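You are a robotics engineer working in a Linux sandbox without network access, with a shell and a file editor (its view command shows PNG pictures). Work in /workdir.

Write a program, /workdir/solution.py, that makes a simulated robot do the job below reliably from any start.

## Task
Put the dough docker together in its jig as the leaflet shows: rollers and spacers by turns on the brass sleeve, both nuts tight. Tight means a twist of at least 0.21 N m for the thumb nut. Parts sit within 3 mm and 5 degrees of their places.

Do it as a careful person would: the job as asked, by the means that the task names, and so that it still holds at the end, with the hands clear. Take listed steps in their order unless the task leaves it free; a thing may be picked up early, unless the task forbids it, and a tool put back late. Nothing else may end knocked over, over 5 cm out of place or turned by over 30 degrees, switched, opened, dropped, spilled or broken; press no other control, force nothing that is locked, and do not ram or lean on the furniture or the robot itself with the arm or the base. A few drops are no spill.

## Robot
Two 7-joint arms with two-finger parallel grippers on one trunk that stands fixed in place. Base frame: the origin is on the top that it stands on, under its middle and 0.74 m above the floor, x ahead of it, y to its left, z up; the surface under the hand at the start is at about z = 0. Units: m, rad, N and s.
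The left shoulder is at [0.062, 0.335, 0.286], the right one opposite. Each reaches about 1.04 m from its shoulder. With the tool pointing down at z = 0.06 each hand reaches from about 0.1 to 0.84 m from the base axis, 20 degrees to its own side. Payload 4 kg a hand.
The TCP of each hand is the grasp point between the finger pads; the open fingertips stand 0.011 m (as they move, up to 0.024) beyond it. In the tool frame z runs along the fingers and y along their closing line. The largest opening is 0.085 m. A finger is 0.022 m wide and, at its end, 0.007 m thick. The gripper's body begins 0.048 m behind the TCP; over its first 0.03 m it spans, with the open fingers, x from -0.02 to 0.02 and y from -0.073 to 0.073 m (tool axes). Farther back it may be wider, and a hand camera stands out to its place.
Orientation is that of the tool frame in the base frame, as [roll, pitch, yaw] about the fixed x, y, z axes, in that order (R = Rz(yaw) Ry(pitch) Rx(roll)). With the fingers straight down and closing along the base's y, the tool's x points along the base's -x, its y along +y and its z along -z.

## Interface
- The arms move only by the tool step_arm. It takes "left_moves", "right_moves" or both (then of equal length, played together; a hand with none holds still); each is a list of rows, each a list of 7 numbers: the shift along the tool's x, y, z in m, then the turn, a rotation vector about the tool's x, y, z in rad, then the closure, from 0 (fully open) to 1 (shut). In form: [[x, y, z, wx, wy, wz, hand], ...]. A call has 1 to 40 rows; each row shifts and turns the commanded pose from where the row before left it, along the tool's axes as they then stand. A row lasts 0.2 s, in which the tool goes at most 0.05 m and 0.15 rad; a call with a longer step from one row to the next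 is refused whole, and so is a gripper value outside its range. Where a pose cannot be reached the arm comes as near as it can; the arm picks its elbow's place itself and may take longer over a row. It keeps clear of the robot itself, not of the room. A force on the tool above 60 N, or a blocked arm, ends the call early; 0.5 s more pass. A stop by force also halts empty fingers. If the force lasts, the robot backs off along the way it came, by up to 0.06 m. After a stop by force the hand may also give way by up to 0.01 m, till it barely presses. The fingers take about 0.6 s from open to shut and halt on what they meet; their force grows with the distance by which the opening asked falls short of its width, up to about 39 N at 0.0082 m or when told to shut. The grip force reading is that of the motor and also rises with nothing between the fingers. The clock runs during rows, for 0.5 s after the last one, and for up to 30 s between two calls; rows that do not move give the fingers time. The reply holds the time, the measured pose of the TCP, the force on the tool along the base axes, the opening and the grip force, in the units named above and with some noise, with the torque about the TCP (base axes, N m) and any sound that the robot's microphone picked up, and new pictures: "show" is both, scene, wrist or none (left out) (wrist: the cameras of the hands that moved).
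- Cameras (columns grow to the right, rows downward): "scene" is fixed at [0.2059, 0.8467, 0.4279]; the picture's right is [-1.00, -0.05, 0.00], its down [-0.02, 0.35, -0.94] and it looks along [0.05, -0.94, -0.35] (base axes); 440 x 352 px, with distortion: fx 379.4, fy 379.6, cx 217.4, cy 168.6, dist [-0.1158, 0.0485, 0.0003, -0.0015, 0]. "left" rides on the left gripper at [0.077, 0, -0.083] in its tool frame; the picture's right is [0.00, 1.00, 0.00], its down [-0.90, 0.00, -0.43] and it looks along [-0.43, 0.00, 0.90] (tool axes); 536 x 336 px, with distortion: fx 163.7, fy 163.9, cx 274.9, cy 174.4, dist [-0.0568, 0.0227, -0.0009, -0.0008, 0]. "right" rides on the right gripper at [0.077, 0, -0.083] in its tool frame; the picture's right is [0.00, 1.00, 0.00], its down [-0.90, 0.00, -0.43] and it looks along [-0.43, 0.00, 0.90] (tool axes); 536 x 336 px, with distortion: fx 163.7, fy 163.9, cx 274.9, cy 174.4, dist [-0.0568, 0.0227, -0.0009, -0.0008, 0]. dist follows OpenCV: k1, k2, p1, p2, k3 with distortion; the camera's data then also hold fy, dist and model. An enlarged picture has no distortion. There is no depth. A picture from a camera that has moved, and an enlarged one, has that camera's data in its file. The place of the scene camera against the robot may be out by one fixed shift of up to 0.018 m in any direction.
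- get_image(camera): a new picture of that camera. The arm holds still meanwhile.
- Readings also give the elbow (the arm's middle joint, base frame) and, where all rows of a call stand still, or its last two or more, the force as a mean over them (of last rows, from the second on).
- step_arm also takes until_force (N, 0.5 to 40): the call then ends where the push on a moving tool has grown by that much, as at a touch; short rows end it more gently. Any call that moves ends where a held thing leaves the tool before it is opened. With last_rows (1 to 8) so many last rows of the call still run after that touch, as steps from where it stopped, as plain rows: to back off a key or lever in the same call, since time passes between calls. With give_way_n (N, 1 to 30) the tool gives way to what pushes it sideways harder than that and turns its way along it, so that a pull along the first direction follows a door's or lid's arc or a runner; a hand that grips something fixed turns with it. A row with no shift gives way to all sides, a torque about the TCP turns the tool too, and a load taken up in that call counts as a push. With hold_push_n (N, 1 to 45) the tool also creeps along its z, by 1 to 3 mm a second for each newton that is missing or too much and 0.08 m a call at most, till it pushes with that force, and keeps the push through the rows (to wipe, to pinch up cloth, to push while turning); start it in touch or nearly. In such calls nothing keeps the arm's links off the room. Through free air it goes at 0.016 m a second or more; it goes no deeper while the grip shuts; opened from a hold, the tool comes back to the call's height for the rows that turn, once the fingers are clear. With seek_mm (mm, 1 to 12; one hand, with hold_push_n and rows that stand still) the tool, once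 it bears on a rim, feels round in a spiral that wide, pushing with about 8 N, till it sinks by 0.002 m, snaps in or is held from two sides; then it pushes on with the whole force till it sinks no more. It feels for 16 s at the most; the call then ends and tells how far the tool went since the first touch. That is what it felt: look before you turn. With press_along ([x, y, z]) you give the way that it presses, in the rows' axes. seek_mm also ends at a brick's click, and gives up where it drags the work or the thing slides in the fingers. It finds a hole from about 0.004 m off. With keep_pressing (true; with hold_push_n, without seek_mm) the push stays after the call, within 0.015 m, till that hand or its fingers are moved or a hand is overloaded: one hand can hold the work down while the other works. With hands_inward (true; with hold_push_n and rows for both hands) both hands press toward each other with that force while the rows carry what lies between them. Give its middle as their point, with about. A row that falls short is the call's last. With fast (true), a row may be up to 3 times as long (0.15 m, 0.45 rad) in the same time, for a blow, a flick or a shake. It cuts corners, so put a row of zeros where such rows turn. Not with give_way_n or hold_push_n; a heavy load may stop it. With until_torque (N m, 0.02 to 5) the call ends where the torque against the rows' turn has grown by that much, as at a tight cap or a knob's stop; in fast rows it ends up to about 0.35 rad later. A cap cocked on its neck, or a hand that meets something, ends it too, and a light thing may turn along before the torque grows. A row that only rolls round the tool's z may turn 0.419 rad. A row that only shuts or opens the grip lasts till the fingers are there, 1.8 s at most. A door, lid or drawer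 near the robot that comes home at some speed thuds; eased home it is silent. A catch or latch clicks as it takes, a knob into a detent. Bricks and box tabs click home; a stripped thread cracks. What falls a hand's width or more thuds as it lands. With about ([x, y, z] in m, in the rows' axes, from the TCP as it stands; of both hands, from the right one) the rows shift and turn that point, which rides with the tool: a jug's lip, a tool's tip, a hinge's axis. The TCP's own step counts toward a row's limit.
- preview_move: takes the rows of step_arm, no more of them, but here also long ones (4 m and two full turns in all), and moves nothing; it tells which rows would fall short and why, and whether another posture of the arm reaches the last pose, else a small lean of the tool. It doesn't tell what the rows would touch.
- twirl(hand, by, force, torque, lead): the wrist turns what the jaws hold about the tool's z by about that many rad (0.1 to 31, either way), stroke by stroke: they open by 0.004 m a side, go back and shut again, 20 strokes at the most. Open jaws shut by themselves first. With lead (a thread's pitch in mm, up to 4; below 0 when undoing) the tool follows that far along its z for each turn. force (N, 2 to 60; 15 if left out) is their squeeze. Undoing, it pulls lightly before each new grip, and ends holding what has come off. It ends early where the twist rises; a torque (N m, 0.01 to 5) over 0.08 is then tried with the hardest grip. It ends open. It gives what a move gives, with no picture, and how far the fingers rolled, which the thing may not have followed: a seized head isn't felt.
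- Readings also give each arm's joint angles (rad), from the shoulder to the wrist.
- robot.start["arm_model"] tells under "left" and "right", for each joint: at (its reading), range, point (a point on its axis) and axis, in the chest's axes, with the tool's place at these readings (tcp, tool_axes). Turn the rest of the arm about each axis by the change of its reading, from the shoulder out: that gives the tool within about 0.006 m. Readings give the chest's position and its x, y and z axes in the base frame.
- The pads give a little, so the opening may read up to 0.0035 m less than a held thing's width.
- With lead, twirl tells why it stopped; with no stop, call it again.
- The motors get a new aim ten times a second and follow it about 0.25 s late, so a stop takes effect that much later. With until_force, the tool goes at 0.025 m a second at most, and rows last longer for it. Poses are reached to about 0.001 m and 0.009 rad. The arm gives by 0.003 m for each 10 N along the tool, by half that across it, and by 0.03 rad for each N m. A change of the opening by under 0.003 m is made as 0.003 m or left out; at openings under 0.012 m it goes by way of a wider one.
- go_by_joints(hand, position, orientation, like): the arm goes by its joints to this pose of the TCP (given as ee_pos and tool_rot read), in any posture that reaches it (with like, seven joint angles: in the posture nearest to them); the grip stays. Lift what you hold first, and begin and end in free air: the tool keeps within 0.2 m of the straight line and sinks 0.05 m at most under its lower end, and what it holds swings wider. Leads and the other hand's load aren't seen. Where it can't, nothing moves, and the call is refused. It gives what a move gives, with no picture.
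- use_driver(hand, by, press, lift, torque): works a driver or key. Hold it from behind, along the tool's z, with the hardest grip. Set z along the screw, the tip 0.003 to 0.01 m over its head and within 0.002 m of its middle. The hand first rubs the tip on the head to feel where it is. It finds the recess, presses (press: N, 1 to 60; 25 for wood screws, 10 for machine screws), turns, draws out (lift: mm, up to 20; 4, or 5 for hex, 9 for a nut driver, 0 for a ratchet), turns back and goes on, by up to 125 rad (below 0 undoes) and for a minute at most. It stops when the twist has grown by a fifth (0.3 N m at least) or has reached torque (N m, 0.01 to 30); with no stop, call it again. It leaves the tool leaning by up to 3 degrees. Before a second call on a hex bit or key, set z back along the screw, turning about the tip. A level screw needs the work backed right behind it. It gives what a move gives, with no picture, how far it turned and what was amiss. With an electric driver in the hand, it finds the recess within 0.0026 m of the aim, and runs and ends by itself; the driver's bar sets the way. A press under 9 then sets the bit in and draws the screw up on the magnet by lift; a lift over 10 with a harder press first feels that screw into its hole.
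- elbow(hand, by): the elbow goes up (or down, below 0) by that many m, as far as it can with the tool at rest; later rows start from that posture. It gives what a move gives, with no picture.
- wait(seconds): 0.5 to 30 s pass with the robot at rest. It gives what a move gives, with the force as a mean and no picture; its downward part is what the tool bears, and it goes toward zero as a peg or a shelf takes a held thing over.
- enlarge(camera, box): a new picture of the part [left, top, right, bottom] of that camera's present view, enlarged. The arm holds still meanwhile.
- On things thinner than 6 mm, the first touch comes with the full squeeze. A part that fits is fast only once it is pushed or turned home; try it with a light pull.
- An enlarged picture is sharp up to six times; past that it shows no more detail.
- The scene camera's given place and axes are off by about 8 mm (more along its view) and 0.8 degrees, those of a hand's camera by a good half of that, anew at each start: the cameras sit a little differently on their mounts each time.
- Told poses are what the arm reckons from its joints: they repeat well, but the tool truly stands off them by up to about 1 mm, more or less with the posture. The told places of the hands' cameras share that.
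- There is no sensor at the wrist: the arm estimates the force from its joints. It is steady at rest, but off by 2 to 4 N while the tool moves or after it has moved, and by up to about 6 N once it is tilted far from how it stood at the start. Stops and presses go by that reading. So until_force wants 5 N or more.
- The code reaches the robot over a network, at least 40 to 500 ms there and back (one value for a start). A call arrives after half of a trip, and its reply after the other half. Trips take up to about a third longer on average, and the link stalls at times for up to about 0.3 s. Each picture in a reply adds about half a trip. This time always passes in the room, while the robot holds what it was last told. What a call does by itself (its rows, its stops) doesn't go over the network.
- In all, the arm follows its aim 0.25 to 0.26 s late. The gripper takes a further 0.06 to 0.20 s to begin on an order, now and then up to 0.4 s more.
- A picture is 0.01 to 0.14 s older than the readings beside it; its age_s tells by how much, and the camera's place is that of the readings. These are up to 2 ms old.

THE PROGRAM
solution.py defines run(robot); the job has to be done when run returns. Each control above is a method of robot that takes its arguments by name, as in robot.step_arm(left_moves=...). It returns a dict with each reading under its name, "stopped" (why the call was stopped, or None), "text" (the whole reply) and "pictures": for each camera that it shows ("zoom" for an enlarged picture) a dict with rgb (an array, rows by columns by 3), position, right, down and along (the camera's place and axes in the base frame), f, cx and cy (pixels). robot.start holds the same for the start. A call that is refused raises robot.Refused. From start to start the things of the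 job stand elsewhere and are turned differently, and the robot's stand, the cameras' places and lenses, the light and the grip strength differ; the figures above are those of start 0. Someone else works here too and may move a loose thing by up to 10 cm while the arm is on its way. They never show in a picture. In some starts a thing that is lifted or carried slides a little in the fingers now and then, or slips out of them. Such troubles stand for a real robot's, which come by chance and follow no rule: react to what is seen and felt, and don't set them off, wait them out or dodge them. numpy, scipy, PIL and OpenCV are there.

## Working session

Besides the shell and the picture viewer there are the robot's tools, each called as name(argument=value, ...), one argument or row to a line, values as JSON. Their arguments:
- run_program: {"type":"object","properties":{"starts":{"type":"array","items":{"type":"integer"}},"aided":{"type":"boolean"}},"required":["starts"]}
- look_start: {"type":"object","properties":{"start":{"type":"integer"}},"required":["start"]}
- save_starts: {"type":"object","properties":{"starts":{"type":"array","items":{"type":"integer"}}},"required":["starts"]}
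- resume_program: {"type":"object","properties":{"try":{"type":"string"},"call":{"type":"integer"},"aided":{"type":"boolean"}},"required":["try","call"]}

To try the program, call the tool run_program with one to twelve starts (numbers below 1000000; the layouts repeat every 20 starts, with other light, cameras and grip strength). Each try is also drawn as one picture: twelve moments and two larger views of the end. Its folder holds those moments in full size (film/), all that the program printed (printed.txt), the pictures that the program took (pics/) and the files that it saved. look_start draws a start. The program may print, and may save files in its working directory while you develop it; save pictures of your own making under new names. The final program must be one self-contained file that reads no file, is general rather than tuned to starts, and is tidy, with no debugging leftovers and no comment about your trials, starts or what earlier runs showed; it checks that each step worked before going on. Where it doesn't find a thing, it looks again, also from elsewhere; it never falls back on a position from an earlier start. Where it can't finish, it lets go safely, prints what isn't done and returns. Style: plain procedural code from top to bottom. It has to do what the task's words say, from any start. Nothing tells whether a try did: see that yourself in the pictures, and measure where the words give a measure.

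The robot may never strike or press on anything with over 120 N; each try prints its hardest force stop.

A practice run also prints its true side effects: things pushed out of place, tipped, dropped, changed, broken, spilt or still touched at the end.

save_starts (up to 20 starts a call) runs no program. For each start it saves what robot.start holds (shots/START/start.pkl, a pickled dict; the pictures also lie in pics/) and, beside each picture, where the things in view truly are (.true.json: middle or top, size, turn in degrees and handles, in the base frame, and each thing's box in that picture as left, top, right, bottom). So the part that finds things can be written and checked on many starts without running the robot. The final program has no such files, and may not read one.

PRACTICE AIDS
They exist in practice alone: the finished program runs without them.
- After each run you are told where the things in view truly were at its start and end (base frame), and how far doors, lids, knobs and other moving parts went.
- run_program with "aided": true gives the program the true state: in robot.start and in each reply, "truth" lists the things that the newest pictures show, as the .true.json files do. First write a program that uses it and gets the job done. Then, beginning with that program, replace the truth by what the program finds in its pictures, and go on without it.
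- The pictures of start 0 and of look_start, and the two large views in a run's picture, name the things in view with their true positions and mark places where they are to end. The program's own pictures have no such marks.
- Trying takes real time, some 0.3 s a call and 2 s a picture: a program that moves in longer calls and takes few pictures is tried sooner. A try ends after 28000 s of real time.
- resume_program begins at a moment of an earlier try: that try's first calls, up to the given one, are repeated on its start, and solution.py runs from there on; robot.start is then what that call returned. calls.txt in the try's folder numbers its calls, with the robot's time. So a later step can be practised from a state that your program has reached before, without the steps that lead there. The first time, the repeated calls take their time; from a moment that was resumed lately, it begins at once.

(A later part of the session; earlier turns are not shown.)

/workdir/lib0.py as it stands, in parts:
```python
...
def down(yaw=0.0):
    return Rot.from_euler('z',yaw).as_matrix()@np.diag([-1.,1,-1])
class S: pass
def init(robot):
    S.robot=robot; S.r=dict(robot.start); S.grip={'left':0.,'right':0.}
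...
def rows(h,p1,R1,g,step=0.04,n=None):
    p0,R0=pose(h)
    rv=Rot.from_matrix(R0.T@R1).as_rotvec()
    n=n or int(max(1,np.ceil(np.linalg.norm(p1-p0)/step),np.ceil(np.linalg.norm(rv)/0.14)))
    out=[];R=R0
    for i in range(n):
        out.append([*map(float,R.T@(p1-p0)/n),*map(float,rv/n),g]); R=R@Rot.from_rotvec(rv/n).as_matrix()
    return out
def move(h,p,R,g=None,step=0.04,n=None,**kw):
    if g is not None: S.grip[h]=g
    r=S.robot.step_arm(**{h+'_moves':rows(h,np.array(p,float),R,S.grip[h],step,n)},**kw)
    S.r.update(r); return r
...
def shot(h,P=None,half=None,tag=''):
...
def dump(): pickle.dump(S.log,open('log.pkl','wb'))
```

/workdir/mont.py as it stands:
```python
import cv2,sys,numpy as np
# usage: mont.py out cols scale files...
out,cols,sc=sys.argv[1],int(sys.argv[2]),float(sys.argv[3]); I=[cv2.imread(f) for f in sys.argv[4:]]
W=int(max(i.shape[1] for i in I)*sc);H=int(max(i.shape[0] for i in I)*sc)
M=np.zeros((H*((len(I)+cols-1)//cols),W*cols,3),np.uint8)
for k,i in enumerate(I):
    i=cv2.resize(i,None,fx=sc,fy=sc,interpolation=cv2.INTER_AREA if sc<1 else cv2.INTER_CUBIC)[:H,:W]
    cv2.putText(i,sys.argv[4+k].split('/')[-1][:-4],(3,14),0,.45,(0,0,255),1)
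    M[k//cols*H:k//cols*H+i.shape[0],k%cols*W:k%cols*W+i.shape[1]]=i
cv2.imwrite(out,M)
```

```bash
cd /workdir; head -14 runs/005_start1/printed.txt; python3 -c "
import pickle,cv2,numpy as np
L=pickle.load(open('runs/005_start1/log.pkl','rb'))
for i,z in enumerate(L):
    cv2.imwrite(f'v/l{i:02d}.png',z['rgb'][:,:,::-1])
    if i%5==0: print(i,z['tag'],z['f'],np.round(z['R'].T@(z['position']-z['p']),4),np.round(z['R'].T@z['along'],4),np.round(z['R'].T@z['right'],4))
for s in range(0,20,4):
    st=pickle.load(open(f'shots/{s}/start.pkl','rb'))
    from scipy.spatial.transform import Rotation as Rot
    for h in ('left','right'):
        z=st['pictures'][h]; R=Rot.from_euler('xyz',st[h+'_tool_rot']).as_matrix()
        print(s,h,np.round(R.T@(z['position']-st[h+'_ee_pos']),4),np.round(R.T@z['along'],4),np.round(R.T@z['right'],4),z['cx'],z['cy'],z['dist'])
"; python3 mont.py v/a.png 3 1 v/l{17,18,20,21,03,16}.png
```

```text
go 7.0 [0.3601, -0.1107, 0.2202] [ 0.0004 -0.002  -0.0016] [-0.8, -0.2, -0.4]
zero 8.0 [0.3601, -0.1107, 0.2202] [ 0.0004 -0.     -0.0016] [-0.7, -0.2, -0.4]
zero 9.0 [0.3601, -0.1107, 0.2202] [ 0.0004 -0.002  -0.0016] [-0.8, -0.1, -0.5]
wait 10.6 [0.3601, -0.1107, 0.2202] [ 0.0004 -0.002  -0.0016] [-0.7, 0.0, -0.4]
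x+.3 11.5 [0.3601, -0.1107, 0.2202] [ 0.0004 -0.     -0.0016] [-0.7, -0.2, -0.3]
x+.3 13.1 [0.3612, -0.1103, 0.2202] [ 0.0004 -0.002  -0.0016] [-0.5, -0.1, 0.0]
x+.3 13.9 [0.3612, -0.1103, 0.2203] [ 0.0004 -0.002  -0.0016] [-0.3, 0.1, 0.0]
x+.3 14.8 [0.3612, -0.1103, 0.2203] [ 0.0004 -0.002  -0.0016] [-0.4, 0.1, 0.1]
x+.3 15.6 [0.3612, -0.1103, 0.2203] [ 0.0004 -0.002  -0.0016] [-0.6, 0.1, 0.0]
x+.3 16.5 [0.3621, -0.1101, 0.2201] [ 0.0004 -0.002  -0.0016] [-1.2, -0.2, 0.1]
x-.3 17.3 [0.361, -0.1104, 0.2198] [ 0.0004 -0.     -0.0016] [-1.6, 0.0, -0.5]
x-.3 18.2 [0.3611, -0.1104, 0.2199] [ 0.0004 -0.002  -0.0016] [-1.7, -0.1, -0.4]
x-.3 19.0 [0.3611, -0.1104, 0.2199] [ 0.0004 -0.     -0.0016] [-1.7, 0.0, -0.4]
x-.3 19.8 [0.3611, -0.1104, 0.2199] [ 0.0004 -0.002  -0.0016] [-1.5, 0.0, -0.4]
0 full 156.3 [ 0.0774  0.     -0.0819] [-0.4306 -0.0013  0.9025] [-1.4e-03  1.0e+00  8.0e-04]
5 jig 497.6 [ 0.077   0.0001 -0.0821] [-0.4285  0.001   0.9035] [ 4.e-04  1.e+00 -9.e-04]
10 jig 444.8 [ 0.0772  0.0003 -0.082 ] [-0.4309 -0.0011  0.9024] [-2.5e-03  1.0e+00  1.0e-04]
15 jig 496.8 [ 0.0767  0.0002 -0.082 ] [-4.309e-01 -8.000e-04  9.024e-01] [-1.9e-03  1.0e+00  1.0e-04]
20 leaf 717.1 [ 0.078  -0.     -0.0823] [-0.4383  0.0011  0.8989] [-0.0013  1.     -0.0019]
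0 left [ 0.0776  0.0012 -0.083 ] [-4.316e-01 -3.000e-04  9.020e-01] [-1.3e-03  1.0e+00 -3.0e-04] 274.9 174.4 [-0.0568  0.0227 -0.0009 -0.0008  0.    ]
0 right [ 0.0766 -0.0008 -0.0822] [-4.304e-01  9.000e-04  9.027e-01] [-2.0e-04  1.0e+00 -1.2e-03] 274.9 174.4 [-0.0568  0.0227 -0.0009 -0.0008  0.    ]
4 left [ 0.0755  0.0009 -0.0831] [-4.296e-01  2.000e-04  9.031e-01] [ 1.e-04  1.e+00 -2.e-04] 274.9 174.4 [-0.0568  0.0227 -0.0009 -0.0008  0.    ]
4 right [ 0.0772 -0.     -0.0816] [-4.313e-01 -5.000e-04  9.022e-01] [8.e-04 1.e+00 9.e-04] 274.9 174.4 [-0.0568  0.0227 -0.0009 -0.0008  0.    ]
8 left [ 0.0754 -0.0015 -0.083 ] [-4.300e-01 -8.000e-04  9.029e-01] [-2.e-04  1.e+00  8.e-04] 274.9 174.4 [-0.0568  0.0227 -0.0009 -0.0008  0.    ]
8 right [ 0.0773  0.0003 -0.0815] [-4.305e-01 -8.000e-04  9.026e-01] [-7.e-04  1.e+00  6.e-04] 274.9 174.4 [-0.0568  0.0227 -0.0009 -0.0008  0.    ]
12 left [ 0.0759 -0.0013 -0.0832] [-4.300e-01  6.000e-04  9.029e-01] [-0.e+00  1.e+00 -7.e-04] 274.9 174.4 [-0.0568  0.0227 -0.0009 -0.0008  0.    ]
12 right [ 0.0767  0.0004 -0.0821] [-4.304e-01  3.000e-04  9.027e-01] [-1.e-04  1.e+00 -3.e-04] 274.9 174.4 [-0.0568  0.0227 -0.0009 -0.0008  0.    ]
16 left [ 0.0786  0.0009 -0.0834] [-4.308e-01 -6.000e-04  9.024e-01] [-7.e-04  1.e+00  4.e-04] 274.9 174.4 [-0.0568  0.0227 -0.0009 -0.0008  0.    ]
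16 right [ 0.0769 -0.0003 -0.0814] [-4.323e-01 -4.000e-04  9.017e-01] [-0.0012  1.     -0.    ] 274.9 174.4 [-0.0568  0.0227 -0.0009 -0.0008  0.    ]
```

View /workdir/v/a.png

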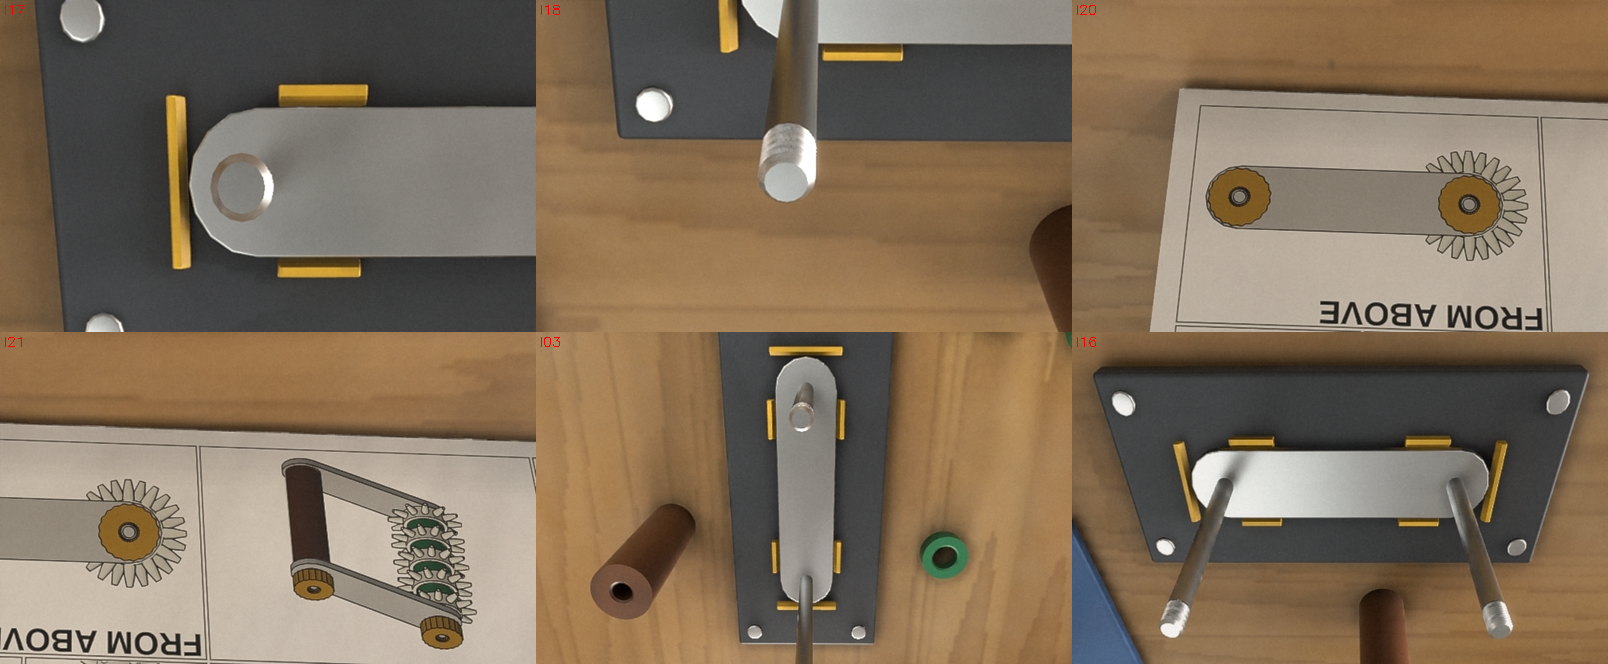

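```bash
cd /workdir
cat > geo.py <<'E'
import pickle,cv2,numpy as np
from scipy.spatial.transform import Rotation as Rot
from scipy.optimize import least_squares
L=pickle.load(open('runs/005_start1/log.pkl','rb'))[1:19]
def cam(z,c):
    R=np.c_[z['right'],z['down'],z['along']]; u,_,v=np.linalg.svd(R); R=u@v
    return z['position']+R@c[:3],R@Rot.from_rotvec(c[3:6]).as_matrix()
def proj(z,c,X):
    P,R=cam(z,c); d=(X-P)@R
    return np.array([z['cx'],z['cy']])+z['f']*d[:,:2]/d[:,2:]
def circ(cx,cy,z,r,a0=0,a1=2*np.pi,n=24):
    a=a0+(np.arange(n)+.5)/n*(a1-a0)
    return np.c_[cx+r*np.cos(a),cy+r*np.sin(a),z+0*a,-np.sin(a),np.cos(a),0*a]
def line(a,b,n=12):
    a=np.array(a,float);b=np.array(b,float);t=(np.arange(n)+.5)/n
    return np.c_[a+t[:,None]*(b-a),np.tile((b-a)/np.linalg.norm(b-a),(n,1))]
names='fx fr fz bx by bz ox oy oz or px pr tz tr'.split()
g0=np.array([.055,.016,.017,.1,.045,.012,.088,.033,.015,.0045,.055,.004,.126,.003])
def model(g,eye,ref):
    fx,fr,fz,bx,by,bz,ox,oy,oz,orr,px,pr,tz,tr=g
    E=[]
    for s in (1,-1):
        E+=[line([-fx,s*fr,fz],[fx,s*fr,fz],20),circ(s*fx,0,fz,fr,-s*np.pi/2,-s*np.pi/2+np.pi,12)]
        E+=[line([-bx,s*by,bz if s*ref[1]<by else 0],[bx,s*by,bz if s*ref[1]<by else 0],20),line([s*bx,-by,bz if s*ref[0]<bx else 0],[s*bx,by,bz if s*ref[0]<bx else 0],10)]
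        E+=[circ(s*ox,t*oy,oz,orr,n=12) for t in (1,-1)]
        E+=[circ(s*px,0,tz,tr,n=16)]
        d=eye[:2]-[s*px,0]; D=np.hypot(*d); a=np.arctan2(d[1],d[0]); b=np.arccos(min(1,pr/D))
        for t in (1,-1):
            q=np.array([s*px+pr*np.cos(a+t*b),pr*np.sin(a+t*b)])
            E+=[line([*q,.025],[*q,.11],12)]
    return np.vstack(E)
def world(z,x,x0):
    Rj=Rot.from_euler('z',x[8]).as_matrix(); t=np.array([x[6],x[7],x[9]])
    P,_=cam(z,x[:6]); P0,_=cam(z,x0[:6])
    E=model(x[10:],Rj.T@(P-t),Rot.from_euler('z',x0[8]).as_matrix().T@(P0-[x0[6],x0[7],0]))
    return E[:,:3]@Rj.T+t,E[:,3:]@Rj.T
def search(z,x,k):
    X,T=world(z,x,x); u=proj(z,x[:6],X); t=proj(z,x[:6],X+1e-4*T)-u; t/=np.linalg.norm(t,axis=1)[:,None]; n=np.c_[-t[:,1],t[:,0]]
    s=np.arange(-k-1,k+1.1,.5); im=cv2.GaussianBlur(z['rgb'].astype(np.float32),(0,0),.8)
    pr=0
    for o in (-1.5,0,1.5):
        q=(u[:,None]+s[None,:,None]*n[:,None]+o*t[:,None]).astype(np.float32)
        pr=pr+cv2.remap(im,q[...,0],q[...,1],cv2.INTER_CUBIC,borderMode=cv2.BORDER_REPLICATE)/3
    G=np.linalg.norm(pr[:,2:]-pr[:,:-2],axis=2); s=s[1:-1]
    pk=(G[:,1:-1]>G[:,:-2])&(G[:,1:-1]>=G[:,2:])
    i=np.argmax(np.minimum(G[:,1:-1],40)*pk*np.exp(-.5*(s[1:-1]/k)**2),1)+1; r=np.arange(len(u))
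    a,b,c=G[r,i-1],G[r,i],G[r,i+1]; d=s[i]+.25*(a-c)/np.minimum(a-2*b+c,-1e-6)
    ok=(b>6)&pk.any(1)&(u>3).all(1)&(u[:,0]<532)&(u[:,1]<328)
    return u+d[:,None]*n,n,ok
x=np.r_[np.zeros(6),.36,-.11,np.pi/2,0,g0]
for it,k in enumerate((14,14,10,10,7,7,5,4,3,3,3)):
    C=[search(z,x,k) for z in L]; x0=x.copy()
    free=np.ones(len(x),bool); free[10+2]=False
    if it<2: free[10:]=False; free[[13,14,16,17]]=True
    def res(y,split=False):
        xx=x0.copy(); xx[free]=y
        R=[(((proj(z,xx[:6],world(z,xx,x0)[0])-m)*n).sum(1))[ok] for z,(m,n,ok) in zip(L,C)]
        return R if split else np.concatenate(R)
    s=least_squares(res,x[free],loss='cauchy',f_scale=k/4,x_scale=1e-3,max_nfev=15); x[free]=s.x
    print(k,np.round(x[:3]*1e3,2),np.round(np.degrees(x[3:6]),2),np.round(x[6:10],4),np.round(np.median(abs(s.fun)),2))
print(dict(zip(names,np.round(x[10:]*1e3,2).tolist())))
print([round(float(np.median(abs(r))),2) for r in res(s.x,True)])
np.save('cal1.npy',x)
for i in (0,2,14,17):
    z=L[i]; im=cv2.resize(z['rgb'][:,:,::-1].copy(),None,fx=1.5,fy=1.5)
    for u in proj(z,x[:6],world(z,x,x)[0]): cv2.circle(im,tuple(np.round((u+.5)*1.5*16-8).astype(int).tolist()),16,(0,0,255),-1,cv2.LINE_AA,4)
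    cv2.imwrite(f'v/g{i}.png',im)
E
python3 geo.py; python3 mont.py v/a.png 2 1 v/g{0,17}.png
```

```text
14 [ 2.58 -0.17 -0.56] [ 0.41 -0.37 -0.26] [ 3.5980e-01 -1.1020e-01  1.5711e+00 -1.3000e-03] 0.72
14 [ 3.1  -1.   -0.53] [ 0.3  -0.45 -0.25] [ 3.5970e-01 -1.1020e-01  1.5701e+00 -1.4000e-03] 0.46
10 [ 3.22 -0.57 -0.53] [ 0.39 -0.48 -0.28] [ 3.5980e-01 -1.1030e-01  1.5706e+00 -1.2000e-03] 0.38
10 [ 3.34 -0.47 -0.52] [ 0.41 -0.5  -0.28] [ 3.5980e-01 -1.1020e-01  1.5705e+00 -1.2000e-03] 0.38
7 [ 3.35 -0.43 -0.57] [ 0.41 -0.5  -0.28] [ 3.5970e-01 -1.1020e-01  1.5704e+00 -1.2000e-03] 0.35
7 [ 3.37 -0.43 -0.58] [ 0.41 -0.5  -0.29] [ 3.5970e-01 -1.1020e-01  1.5705e+00 -1.2000e-03] 0.35
5 [ 3.36 -0.45 -0.61] [ 0.41 -0.5  -0.29] [ 3.5970e-01 -1.1020e-01  1.5705e+00 -1.2000e-03] 0.32
4 [ 3.4  -0.44 -0.62] [ 0.41 -0.51 -0.29] [ 3.5970e-01 -1.1020e-01  1.5705e+00 -1.1000e-03] 0.3
3 [ 3.5  -0.44 -0.62] [ 0.41 -0.53 -0.3 ] [ 3.5970e-01 -1.1010e-01  1.5706e+00 -1.1000e-03] 0.28
3 [ 3.59 -0.44 -0.61] [ 0.4  -0.55 -0.32] [ 3.5970e-01 -1.1010e-01  1.5707e+00 -1.1000e-03] 0.27
3 [ 3.62 -0.45 -0.59] [ 0.4  -0.55 -0.32] [ 3.5970e-01 -1.1010e-01  1.5708e+00 -1.1000e-03] 0.27
{'fx': 54.99, 'fr': 15.89, 'fz': 17.0, 'bx': 104.89, 'by': 44.87, 'bz': 11.06, 'ox': 94.05, 'oy': 34.04, 'oz': 13.69, 'or': 4.69, 'px': 54.97, 'pr': 3.94, 'tz': 126.64, 'tr': 2.98}
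[0.38, 0.27, 0.21, 0.2, 0.35, 0.23, 0.24, 0.21, 0.19, 0.23, 0.2, 0.29, 0.29, 0.3, 0.25, 0.35, 0.38, 0.42]
```

View /workdir/v/a.png

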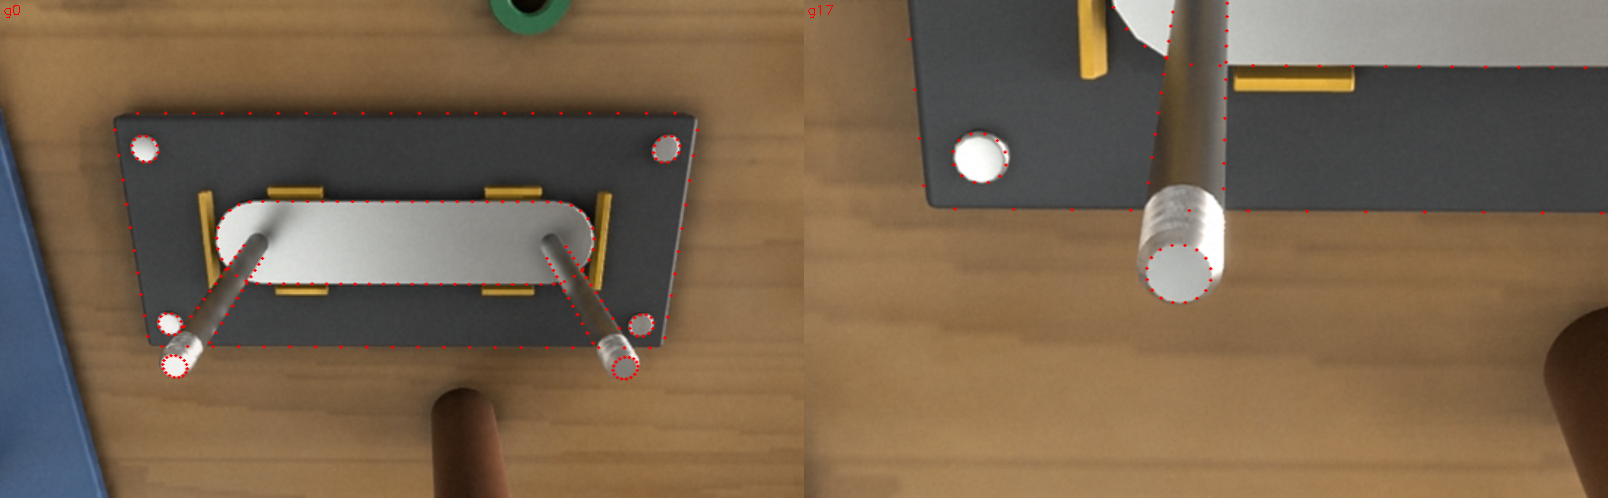

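```bash
cd /workdir
cp lib0.py solution.py; cat >> solution.py <<'E'
def rz(a): return Rot.from_euler('z',a).as_matrix()
def ry(a): return Rot.from_euler('y',a).as_matrix()
def zero(h):
    m=S.robot.start['arm_model'][h]; R=np.eye(3); t=np.zeros(3); A=[];P=[]
    for q,p,a in zip(m['at'],np.array(m['point']),np.array(m['axis'])):
        A.append(R@a);P.append(R@p+t); r=Rot.from_rotvec(-q*a).as_matrix(); t=t+R@(p-r@p); R=R@r
    return np.array(A),np.array(P),R@m['tcp']+t,R@np.array(m['tool_axes']).T
def ik(h,p,R,sw=0):
    A,P,t,R0=zero(h); sg=np.round(A.sum(1)); Sh=np.array([P[0][0],P[0][1],0.2858]); a,b,c=.4208,.3143,.3095
    W=p-c*R[:,2]-Sh; d=np.linalg.norm(W); u=W/d; side=np.cross([0,0,1],u); side/=np.linalg.norm(side)
    n=Rot.from_rotvec(sw*u).apply(side); al=np.arccos((a*a+d*d-b*b)/(2*a*d)); q4=np.arccos((d*d-a*a-b*b)/(2*a*b))
    z=Rot.from_rotvec(-al*n).apply(u); U=np.c_[np.cross(n,z),n,z]
    return sg*np.r_[Rot.from_matrix(U).as_euler('ZYZ'),q4,Rot.from_matrix((U@ry(q4)).T@R@R0.T).as_euler('ZYZ')]
def run(robot):
    import time
    init(robot)
    for h in ('left','right'): print([np.round(x,4).tolist() for x in zero(h)])
    def go(h,p,R,sw=0):
        q=ik(h,np.array(p),R,sw); t=S.r['clock']
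        try:
            r=robot.go_by_joints(hand=h,position=list(p),orientation=Rot.from_matrix(R).as_euler('xyz').tolist(),like=q.tolist()); S.r.update(r)
            print(h,p,np.round(q,2),r[h+'_joint angles'],r[h+'_ee_pos'],round(r['clock']-t,1),r['stopped'],[k for k in r if not k.startswith(('left_','right_'))],r['text'][:80].replace('\n','|'))
        except robot.Refused as e: print('REF',h,p,np.round(q,2),e)
    go('left',[0.17,0.63,0.42],down(1.2)); h='right'
    go(h,[0.3,-0.1,0.32],down(0)); shot(h,tag='w')
    go(h,[0.2,0.0,0.32],down(0)); shot(h,tag='w')
    go(h,[0.3,-0.1,0.32],down(2.5)); shot(h,tag='w')
    go(h,[0.3,-0.1,0.32],down(-2.5))
    go(h,[0.3,-0.1,0.32],down(-1.0))
    go(h,[0.25,0.2,0.32],down(1.0)); shot(h,tag='w')
    go(h,[0.0,0.0,0.32],down(1.0))
    go(h,[0.35,-0.5,0.32],down(-0.5)@ry(0.6))
    go(h,[0.40,-0.02,0.25],down(0))
    for p in ([0,0,0.03],[0.06,0.0,0.03],[0.1,0,0.03],[-0.062,-0.076,0.03],[0.16,-0.3,0.03]):
        print(p,robot.preview_move(right_moves=rows(h,np.array(p),down(0),0,step=0.5))['text'])
    go(h,[0.43,-0.15,0.25],down(0))
    for g in (0,0.34,0.67,0.84):
        move(h,[0.43,-0.15,0.04],down(0),g)
        r=move(h,[0.43,-0.15,0.0],down(0),step=0.002,until_force=6); print(g,r['right_gripper_width'],r['right_ee_pos'],r['right_wrist_force'],r['stopped'],r['clock'])
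        r=robot.step_arm(right_moves=[[0,0,0,0,0,0,g]]*2); S.r.update(r); print(r['right_ee_pos'],r['right_wrist_force'])
        r=robot.step_arm(right_moves=[[0,0,-0.01,0,0,0,g]]); S.r.update(r); print(r['right_ee_pos'],r['right_wrist_force'])
    dump()
E
```

```text
(no output)
```

run_program(
  starts=[0],
)

```text
start 0: the program ran to its end; ended at 123 s after 36 calls; force stops 0; side effects: none; picture: runs/006_start0/film.png
truly, at the start (base frame, m): brass sleeve middle [0.407, -0.313, 0.054], turned -96.0 degrees; wooden grip middle [0.487, -0.227, 0.046], turned 138.0 degrees; pin roller middle [0.129, 0.238, 0.005], turned -47.0 degrees; pin roller middle [0.172, 0.091, 0.005], turned -35.0 degrees; pin roller middle [0.27, 0.159, 0.005], turned -155.0 degrees; pin roller middle [0.318, 0.065, 0.005], turned 177.0 degrees; pin roller middle [0.363, 0.171, 0.005], turned 142.0 degrees; green spacer middle [0.221, -0.053, 0.005], turned 51.0 degrees; green spacer middle [0.062, -0.094, 0.005], turned 161.0 degrees; green spacer middle [0.162, -0.067, 0.005], turned 113.0 degrees; green spacer middle [0.204, -0.188, 0.005], turned -131.0 degrees; side plate middle [0.323, -0.35, 0.021], turned -96.0 degrees; thumb nut middle [0.084, -0.176, 0.007], turned -98.0 degrees; thumb nut middle [0.235, -0.316, 0.015], turned -161.0 degrees; docker leaflet middle [0.546, 0.205, 0.133], turned -98.0 degrees; blue parts board middle [0.323, -0.35, 0.015], turned -96.0 degrees
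truly, at the end (base frame, m): brass sleeve middle [0.407, -0.313, 0.054], turned -96.0 degrees; wooden grip middle [0.487, -0.227, 0.046], turned 138.0 degrees; pin roller middle [0.129, 0.238, 0.005], turned -47.0 degrees; pin roller middle [0.172, 0.091, 0.005], turned -35.0 degrees; pin roller middle [0.27, 0.159, 0.005], turned -155.0 degrees; pin roller middle [0.318, 0.065, 0.005], turned 177.0 degrees; pin roller middle [0.363, 0.171, 0.005], turned 142.0 degrees; green spacer middle [0.221, -0.053, 0.005], turned 51.0 degrees; green spacer middle [0.062, -0.094, 0.005], turned 161.0 degrees; green spacer middle [0.162, -0.067, 0.005], turned 113.0 degrees; green spacer middle [0.204, -0.188, 0.005], turned -131.0 degrees; side plate middle [0.323, -0.35, 0.021], turned -96.0 degrees; thumb nut middle [0.084, -0.176, 0.007], turned -98.0 degrees; thumb nut middle [0.235, -0.316, 0.015], turned -161.0 degrees; docker frame middle [0.31, -0.11, 0.069], turned -90.0 degrees; blue parts board middle [0.323, -0.35, 0.015], turned -96.0 degrees
 from here)
[0.06, 0.0, 0.03] right hand would fall short: row 1 (row 1: the arm would meet the robot's body; short by 0.049 m and 0.0 rad; no clear posture reaches the last pose from here; it does with the tool turned by [-0.524, 0.0, 0.0] rad about the base axes)
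[0.1, 0, 0.03] right hand would fall short: row 1 (row 1: the arm would meet the robot's body; short by 0.009 m and 0.0 rad; no clear posture reaches the last pose from here; it does with the tool turned by [-0.192, 0.192, 0.0] rad about the base axes)
[-0.062, -0.076, 0.03] right hand would fall short: row 2 (row 2: the arm would meet the robot's body; short by 0.115 m and 0.0 rad; another posture of the arm reaches the last pose)
[0.16, -0.3, 0.03] right hand would fall short: row 1 (row 1: joint 4 at its end (1 is at the shoulder); short by 0.13 m and 0.0 rad; no clear posture reaches the last pose from here; it does with the tool turned by [-0.367, 0.367, 0.0] rad about the base axes)
right [0.43, -0.15, 0.25] [0.45 0.3  0.   1.69 0.   1.15 2.69] [0.412, 0.3, -0.051, 1.689, 0.017, 1.152, 2.677] [0.4296, -0.1501, 0.2502] 4.3 None ['stopped', 'text', 'clock', 'chest position', 'chest axes', 'pictures'] clock: 92.0|left_ee_pos: [0.1707, 0.6298, 0.4199]|left_tool_rot: [3.138, 0.002, 
0 0.0851 [0.4304, -0.1499, 0.011] [0.5, -0.7, 4.0] stopped in row 16 (right hand): the force on the tool changed by as much as was asked; the commanded pose now lies on the row's line, as far along as the tool got 98.3
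[0.4306, -0.1498, 0.0111] [0.7, -0.9, 3.9]
[0.4304, -0.1499, 0.0206] [-0.5, -1.3, -0.8]
0.34 0.0563 [0.4301, -0.1498, 0.0197] [1.1, -1.8, 2.7] stopped in row 13 (right hand): the force on the tool changed by as much as was asked; the commanded pose now lies on the row's line, as far along as the tool got 106.0
[0.4303, -0.1497, 0.0197] [1.3, -1.6, 2.4]
[0.4301, -0.1496, 0.03] [1.4, -2.5, -1.4]
0.67 0.028 [0.4298, -0.1499, 0.0237] [-0.7, 0.0, 1.8] stopped in row 10 (right hand): the force on the tool changed by as much as was asked; the commanded pose now lies on the row's line, as far along as the tool got 113.1
[0.43, -0.1499, 0.0237] [-0.5, 0.1, 1.5]
[0.4304, -0.1494, 0.0345] [2.0, -1.9, -0.9]
0.84 0.0131 [0.4295, -0.1503, 0.0244] [0.4, -2.5, 3.0] stopped in row 9 (right hand): the force on the tool changed by as much as was asked; the commanded pose now lies on the row's line, as far along as the tool got 120.2
[0.4297, -0.1502, 0.0244] [0.8, -2.5, 2.5]
[0.4293, -0.1506, 0.0344] [-0.8, -1.1, -0.8]
```

save_starts(
  starts=[20,21,22,23,24,25,26,27,28,29,30,31,32,33,34,35,36,37,38,39],
)

```text
shots/20: start.pkl, pics/000_scene.true.json, pics/000_right.true.json, pics/000_left.true.json
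shots/21: start.pkl, pics/000_scene.true.json, pics/000_right.true.json, pics/000_left.true.json
shots/22: start.pkl, pics/000_scene.true.json, pics/000_right.true.json, pics/000_left.true.json
shots/23: start.pkl, pics/000_scene.true.json, pics/000_right.true.json, pics/000_left.true.json
shots/24: start.pkl, pics/000_scene.true.json, pics/000_right.true.json, pics/000_left.true.json
shots/25: start.pkl, pics/000_scene.true.json, pics/000_right.true.json, pics/000_left.true.json
shots/26: start.pkl, pics/000_scene.true.json, pics/000_right.true.json, pics/000_left.true.json
shots/27: start.pkl, pics/000_scene.true.json, pics/000_right.true.json, pics/000_left.true.json
shots/28: start.pkl, pics/000_scene.true.json, pics/000_right.true.json, pics/000_left.true.json
shots/29: start.pkl, pics/000_scene.true.json, pics/000_right.true.json, pics/000_left.true.json
shots/30: start.pkl, pics/000_scene.true.json, pics/000_right.true.json, pics/000_left.true.json
shots/31: start.pkl, pics/000_scene.true.json, pics/000_right.true.json, pics/000_left.true.json
shots/32: start.pkl, pics/000_scene.true.json, pics/000_right.true.json, pics/000_left.true.json
shots/33: start.pkl, pics/000_scene.true.json, pics/000_right.true.json, pics/000_left.true.json
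shots/34: start.pkl, pics/000_scene.true.json, pics/000_right.true.json, pics/000_left.true.json
shots/35: start.pkl, pics/000_scene.true.json, pics/000_right.true.json, pics/000_left.true.json
shots/36: start.pkl, pics/000_scene.true.json, pics/000_right.true.json, pics/000_left.true.json
shots/37: start.pkl, pics/000_scene.true.json, pics/000_right.true.json, pics/000_left.true.json
shots/38: start.pkl, pics/000_scene.true.json, pics/000_right.true.json, pics/000_left.true.json
shots/39: start.pkl, pics/000_scene.true.json, pics/000_right.true.json, pics/000_left.true.json
```

```bash
cd /workdir; head -13 runs/006_start0/printed.txt | sed "s/\['stopped.*//" | cut -c1-620; python3 mont.py v/a.png 2 1 runs/006_start0/pics/00[1-4]_zoom.png
```

```text
[[[0.0, 0.0, -1.0], [-0.0001, 1.0, 0.0], [-0.0, -0.0, 1.0], [-0.0001, 1.0, -0.0], [0.0, 0.0, 0.9999], [-0.0002, 1.0, 0.0], [0.0001, -0.0, 1.0]], [[0.06, 0.33, -0.1283], [0.06, 0.3353, 0.0], [0.06, 0.3417, 0.2105], [0.06, 0.3353, 0.4208], [0.06, 0.329, 0.6293], [0.0599, 0.3288, 0.7351], [0.0599, 0.3286, 0.9026]], [0.0598, 0.3286, 1.0446], [[-1.0, 0.0003, 0.0001], [-0.0003, -1.0, -0.0], [0.0001, -0.0, 1.0]]]
[[[0.0, 0.0, 1.0], [0.0, 1.0, 0.0], [0.0001, -0.0, -0.9999], [0.0, 0.9999, 0.0001], [-0.0001, 0.0001, -1.0001], [-0.0001, 1.0001, 0.0001], [0.0001, 0.0001, -1.0]], [[0.06, -0.33, -0.1283], [0.06, -0.3354, 0.0], [0.06, -0.3417, 0.2104], [0.06, -0.3354, 0.4208], [0.06, -0.329, 0.6292], [0.06, -0.3289, 0.7352], [0.06, -0.3287, 0.9027]], [0.0601, -0.3286, 1.0447], [[-1.0, -0.0, -0.0001], [0.0, -1.0, -0.0001], [-0.0001, -0.0001, 1.0]]]
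left [0.17, 0.63, 0.42] [-1.22  0.01 -0.    1.48 -0.    1.64 -3.12] [0.278, 0.218, 1.843, 1.515, -0.209, 1.681, -2.793] [0.1706, 0.6299, 0.4198] 16.1 None 
right [0.3, -0.1, 0.32] [ 0.76  0.07 -0.    1.75  0.    1.33  2.38] [0.796, 0.065, 0.04, 1.751, -0.003, 1.325, 2.389] [0.3005, -0.0996, 0.32] 4.3 None 
right [0.2, 0.0, 0.32] [ 1.17  0.13 -0.    1.68  0.    1.33  1.97] [1.133, 0.126, -0.04, 1.681, 0.007, 1.333, 1.972] [0.1997, 0.0002, 0.32] 3.0 None 
right [0.3, -0.1, 0.32] [ 0.76  0.07 -0.    1.75 -0.    1.33 -1.41] [0.817, 0.061, 0.063, 1.756, -0.005, 1.321, -1.396] [0.3003, -0.1001, 0.32] 11.6 None 
right [0.3, -0.1, 0.32] [ 0.76  0.07 -0.    1.75 -0.    1.33 -0.12] [0.745, 0.068, -0.014, 1.747, 0.0, 1.33, -0.12] [0.3004, -0.1001, 0.3204] 5.5 None 
right [0.3, -0.1, 0.32] [ 0.76  0.07 -0.    1.75  0.    1.33  1.38] [0.66, 0.07, -0.108, 1.745, 0.007, 1.328, 1.368] [0.3001, -0.0999, 0.3203] 5.5 None 
right [0.25, 0.2, 0.32] [1.23 0.63 0.   0.92 0.   1.58 2.91] [1.201, 0.637, -0.056, 0.92, 0.035, 1.588, 2.894] [0.2499, 0.2001, 0.3199] 5.6 None 
REF right [0.0, 0.0, 0.32] [1.75 0.07 0.   1.74 0.   1.33 2.39] it found no way there; nothing moved
right [0.35, -0.5, 0.32] [-0.52  0.51 -0.    1.31  0.01  1.92 -3.12] [-0.403, 0.511, 0.201, 1.316, -0.04, 1.922, -3.033] [0.3499, -0.4998, 0.3193] 19.3 None 
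right [0.4, -0.02, 0.25] [0.74 0.41 0.   1.53 0.   1.2  2.4 ] [0.689, 0.412, -0.072, 1.525, 0.031, 1.208, 2.374] [0.4002, -0.0202, 0.2498] 16.8 None 
[0, 0, 0.03] right hand would fall short: row 1 (row 1: the arm would meet the robot's body; short by 0.109 m and 0.0 rad; no clear posture reaches the last pose from here)
```

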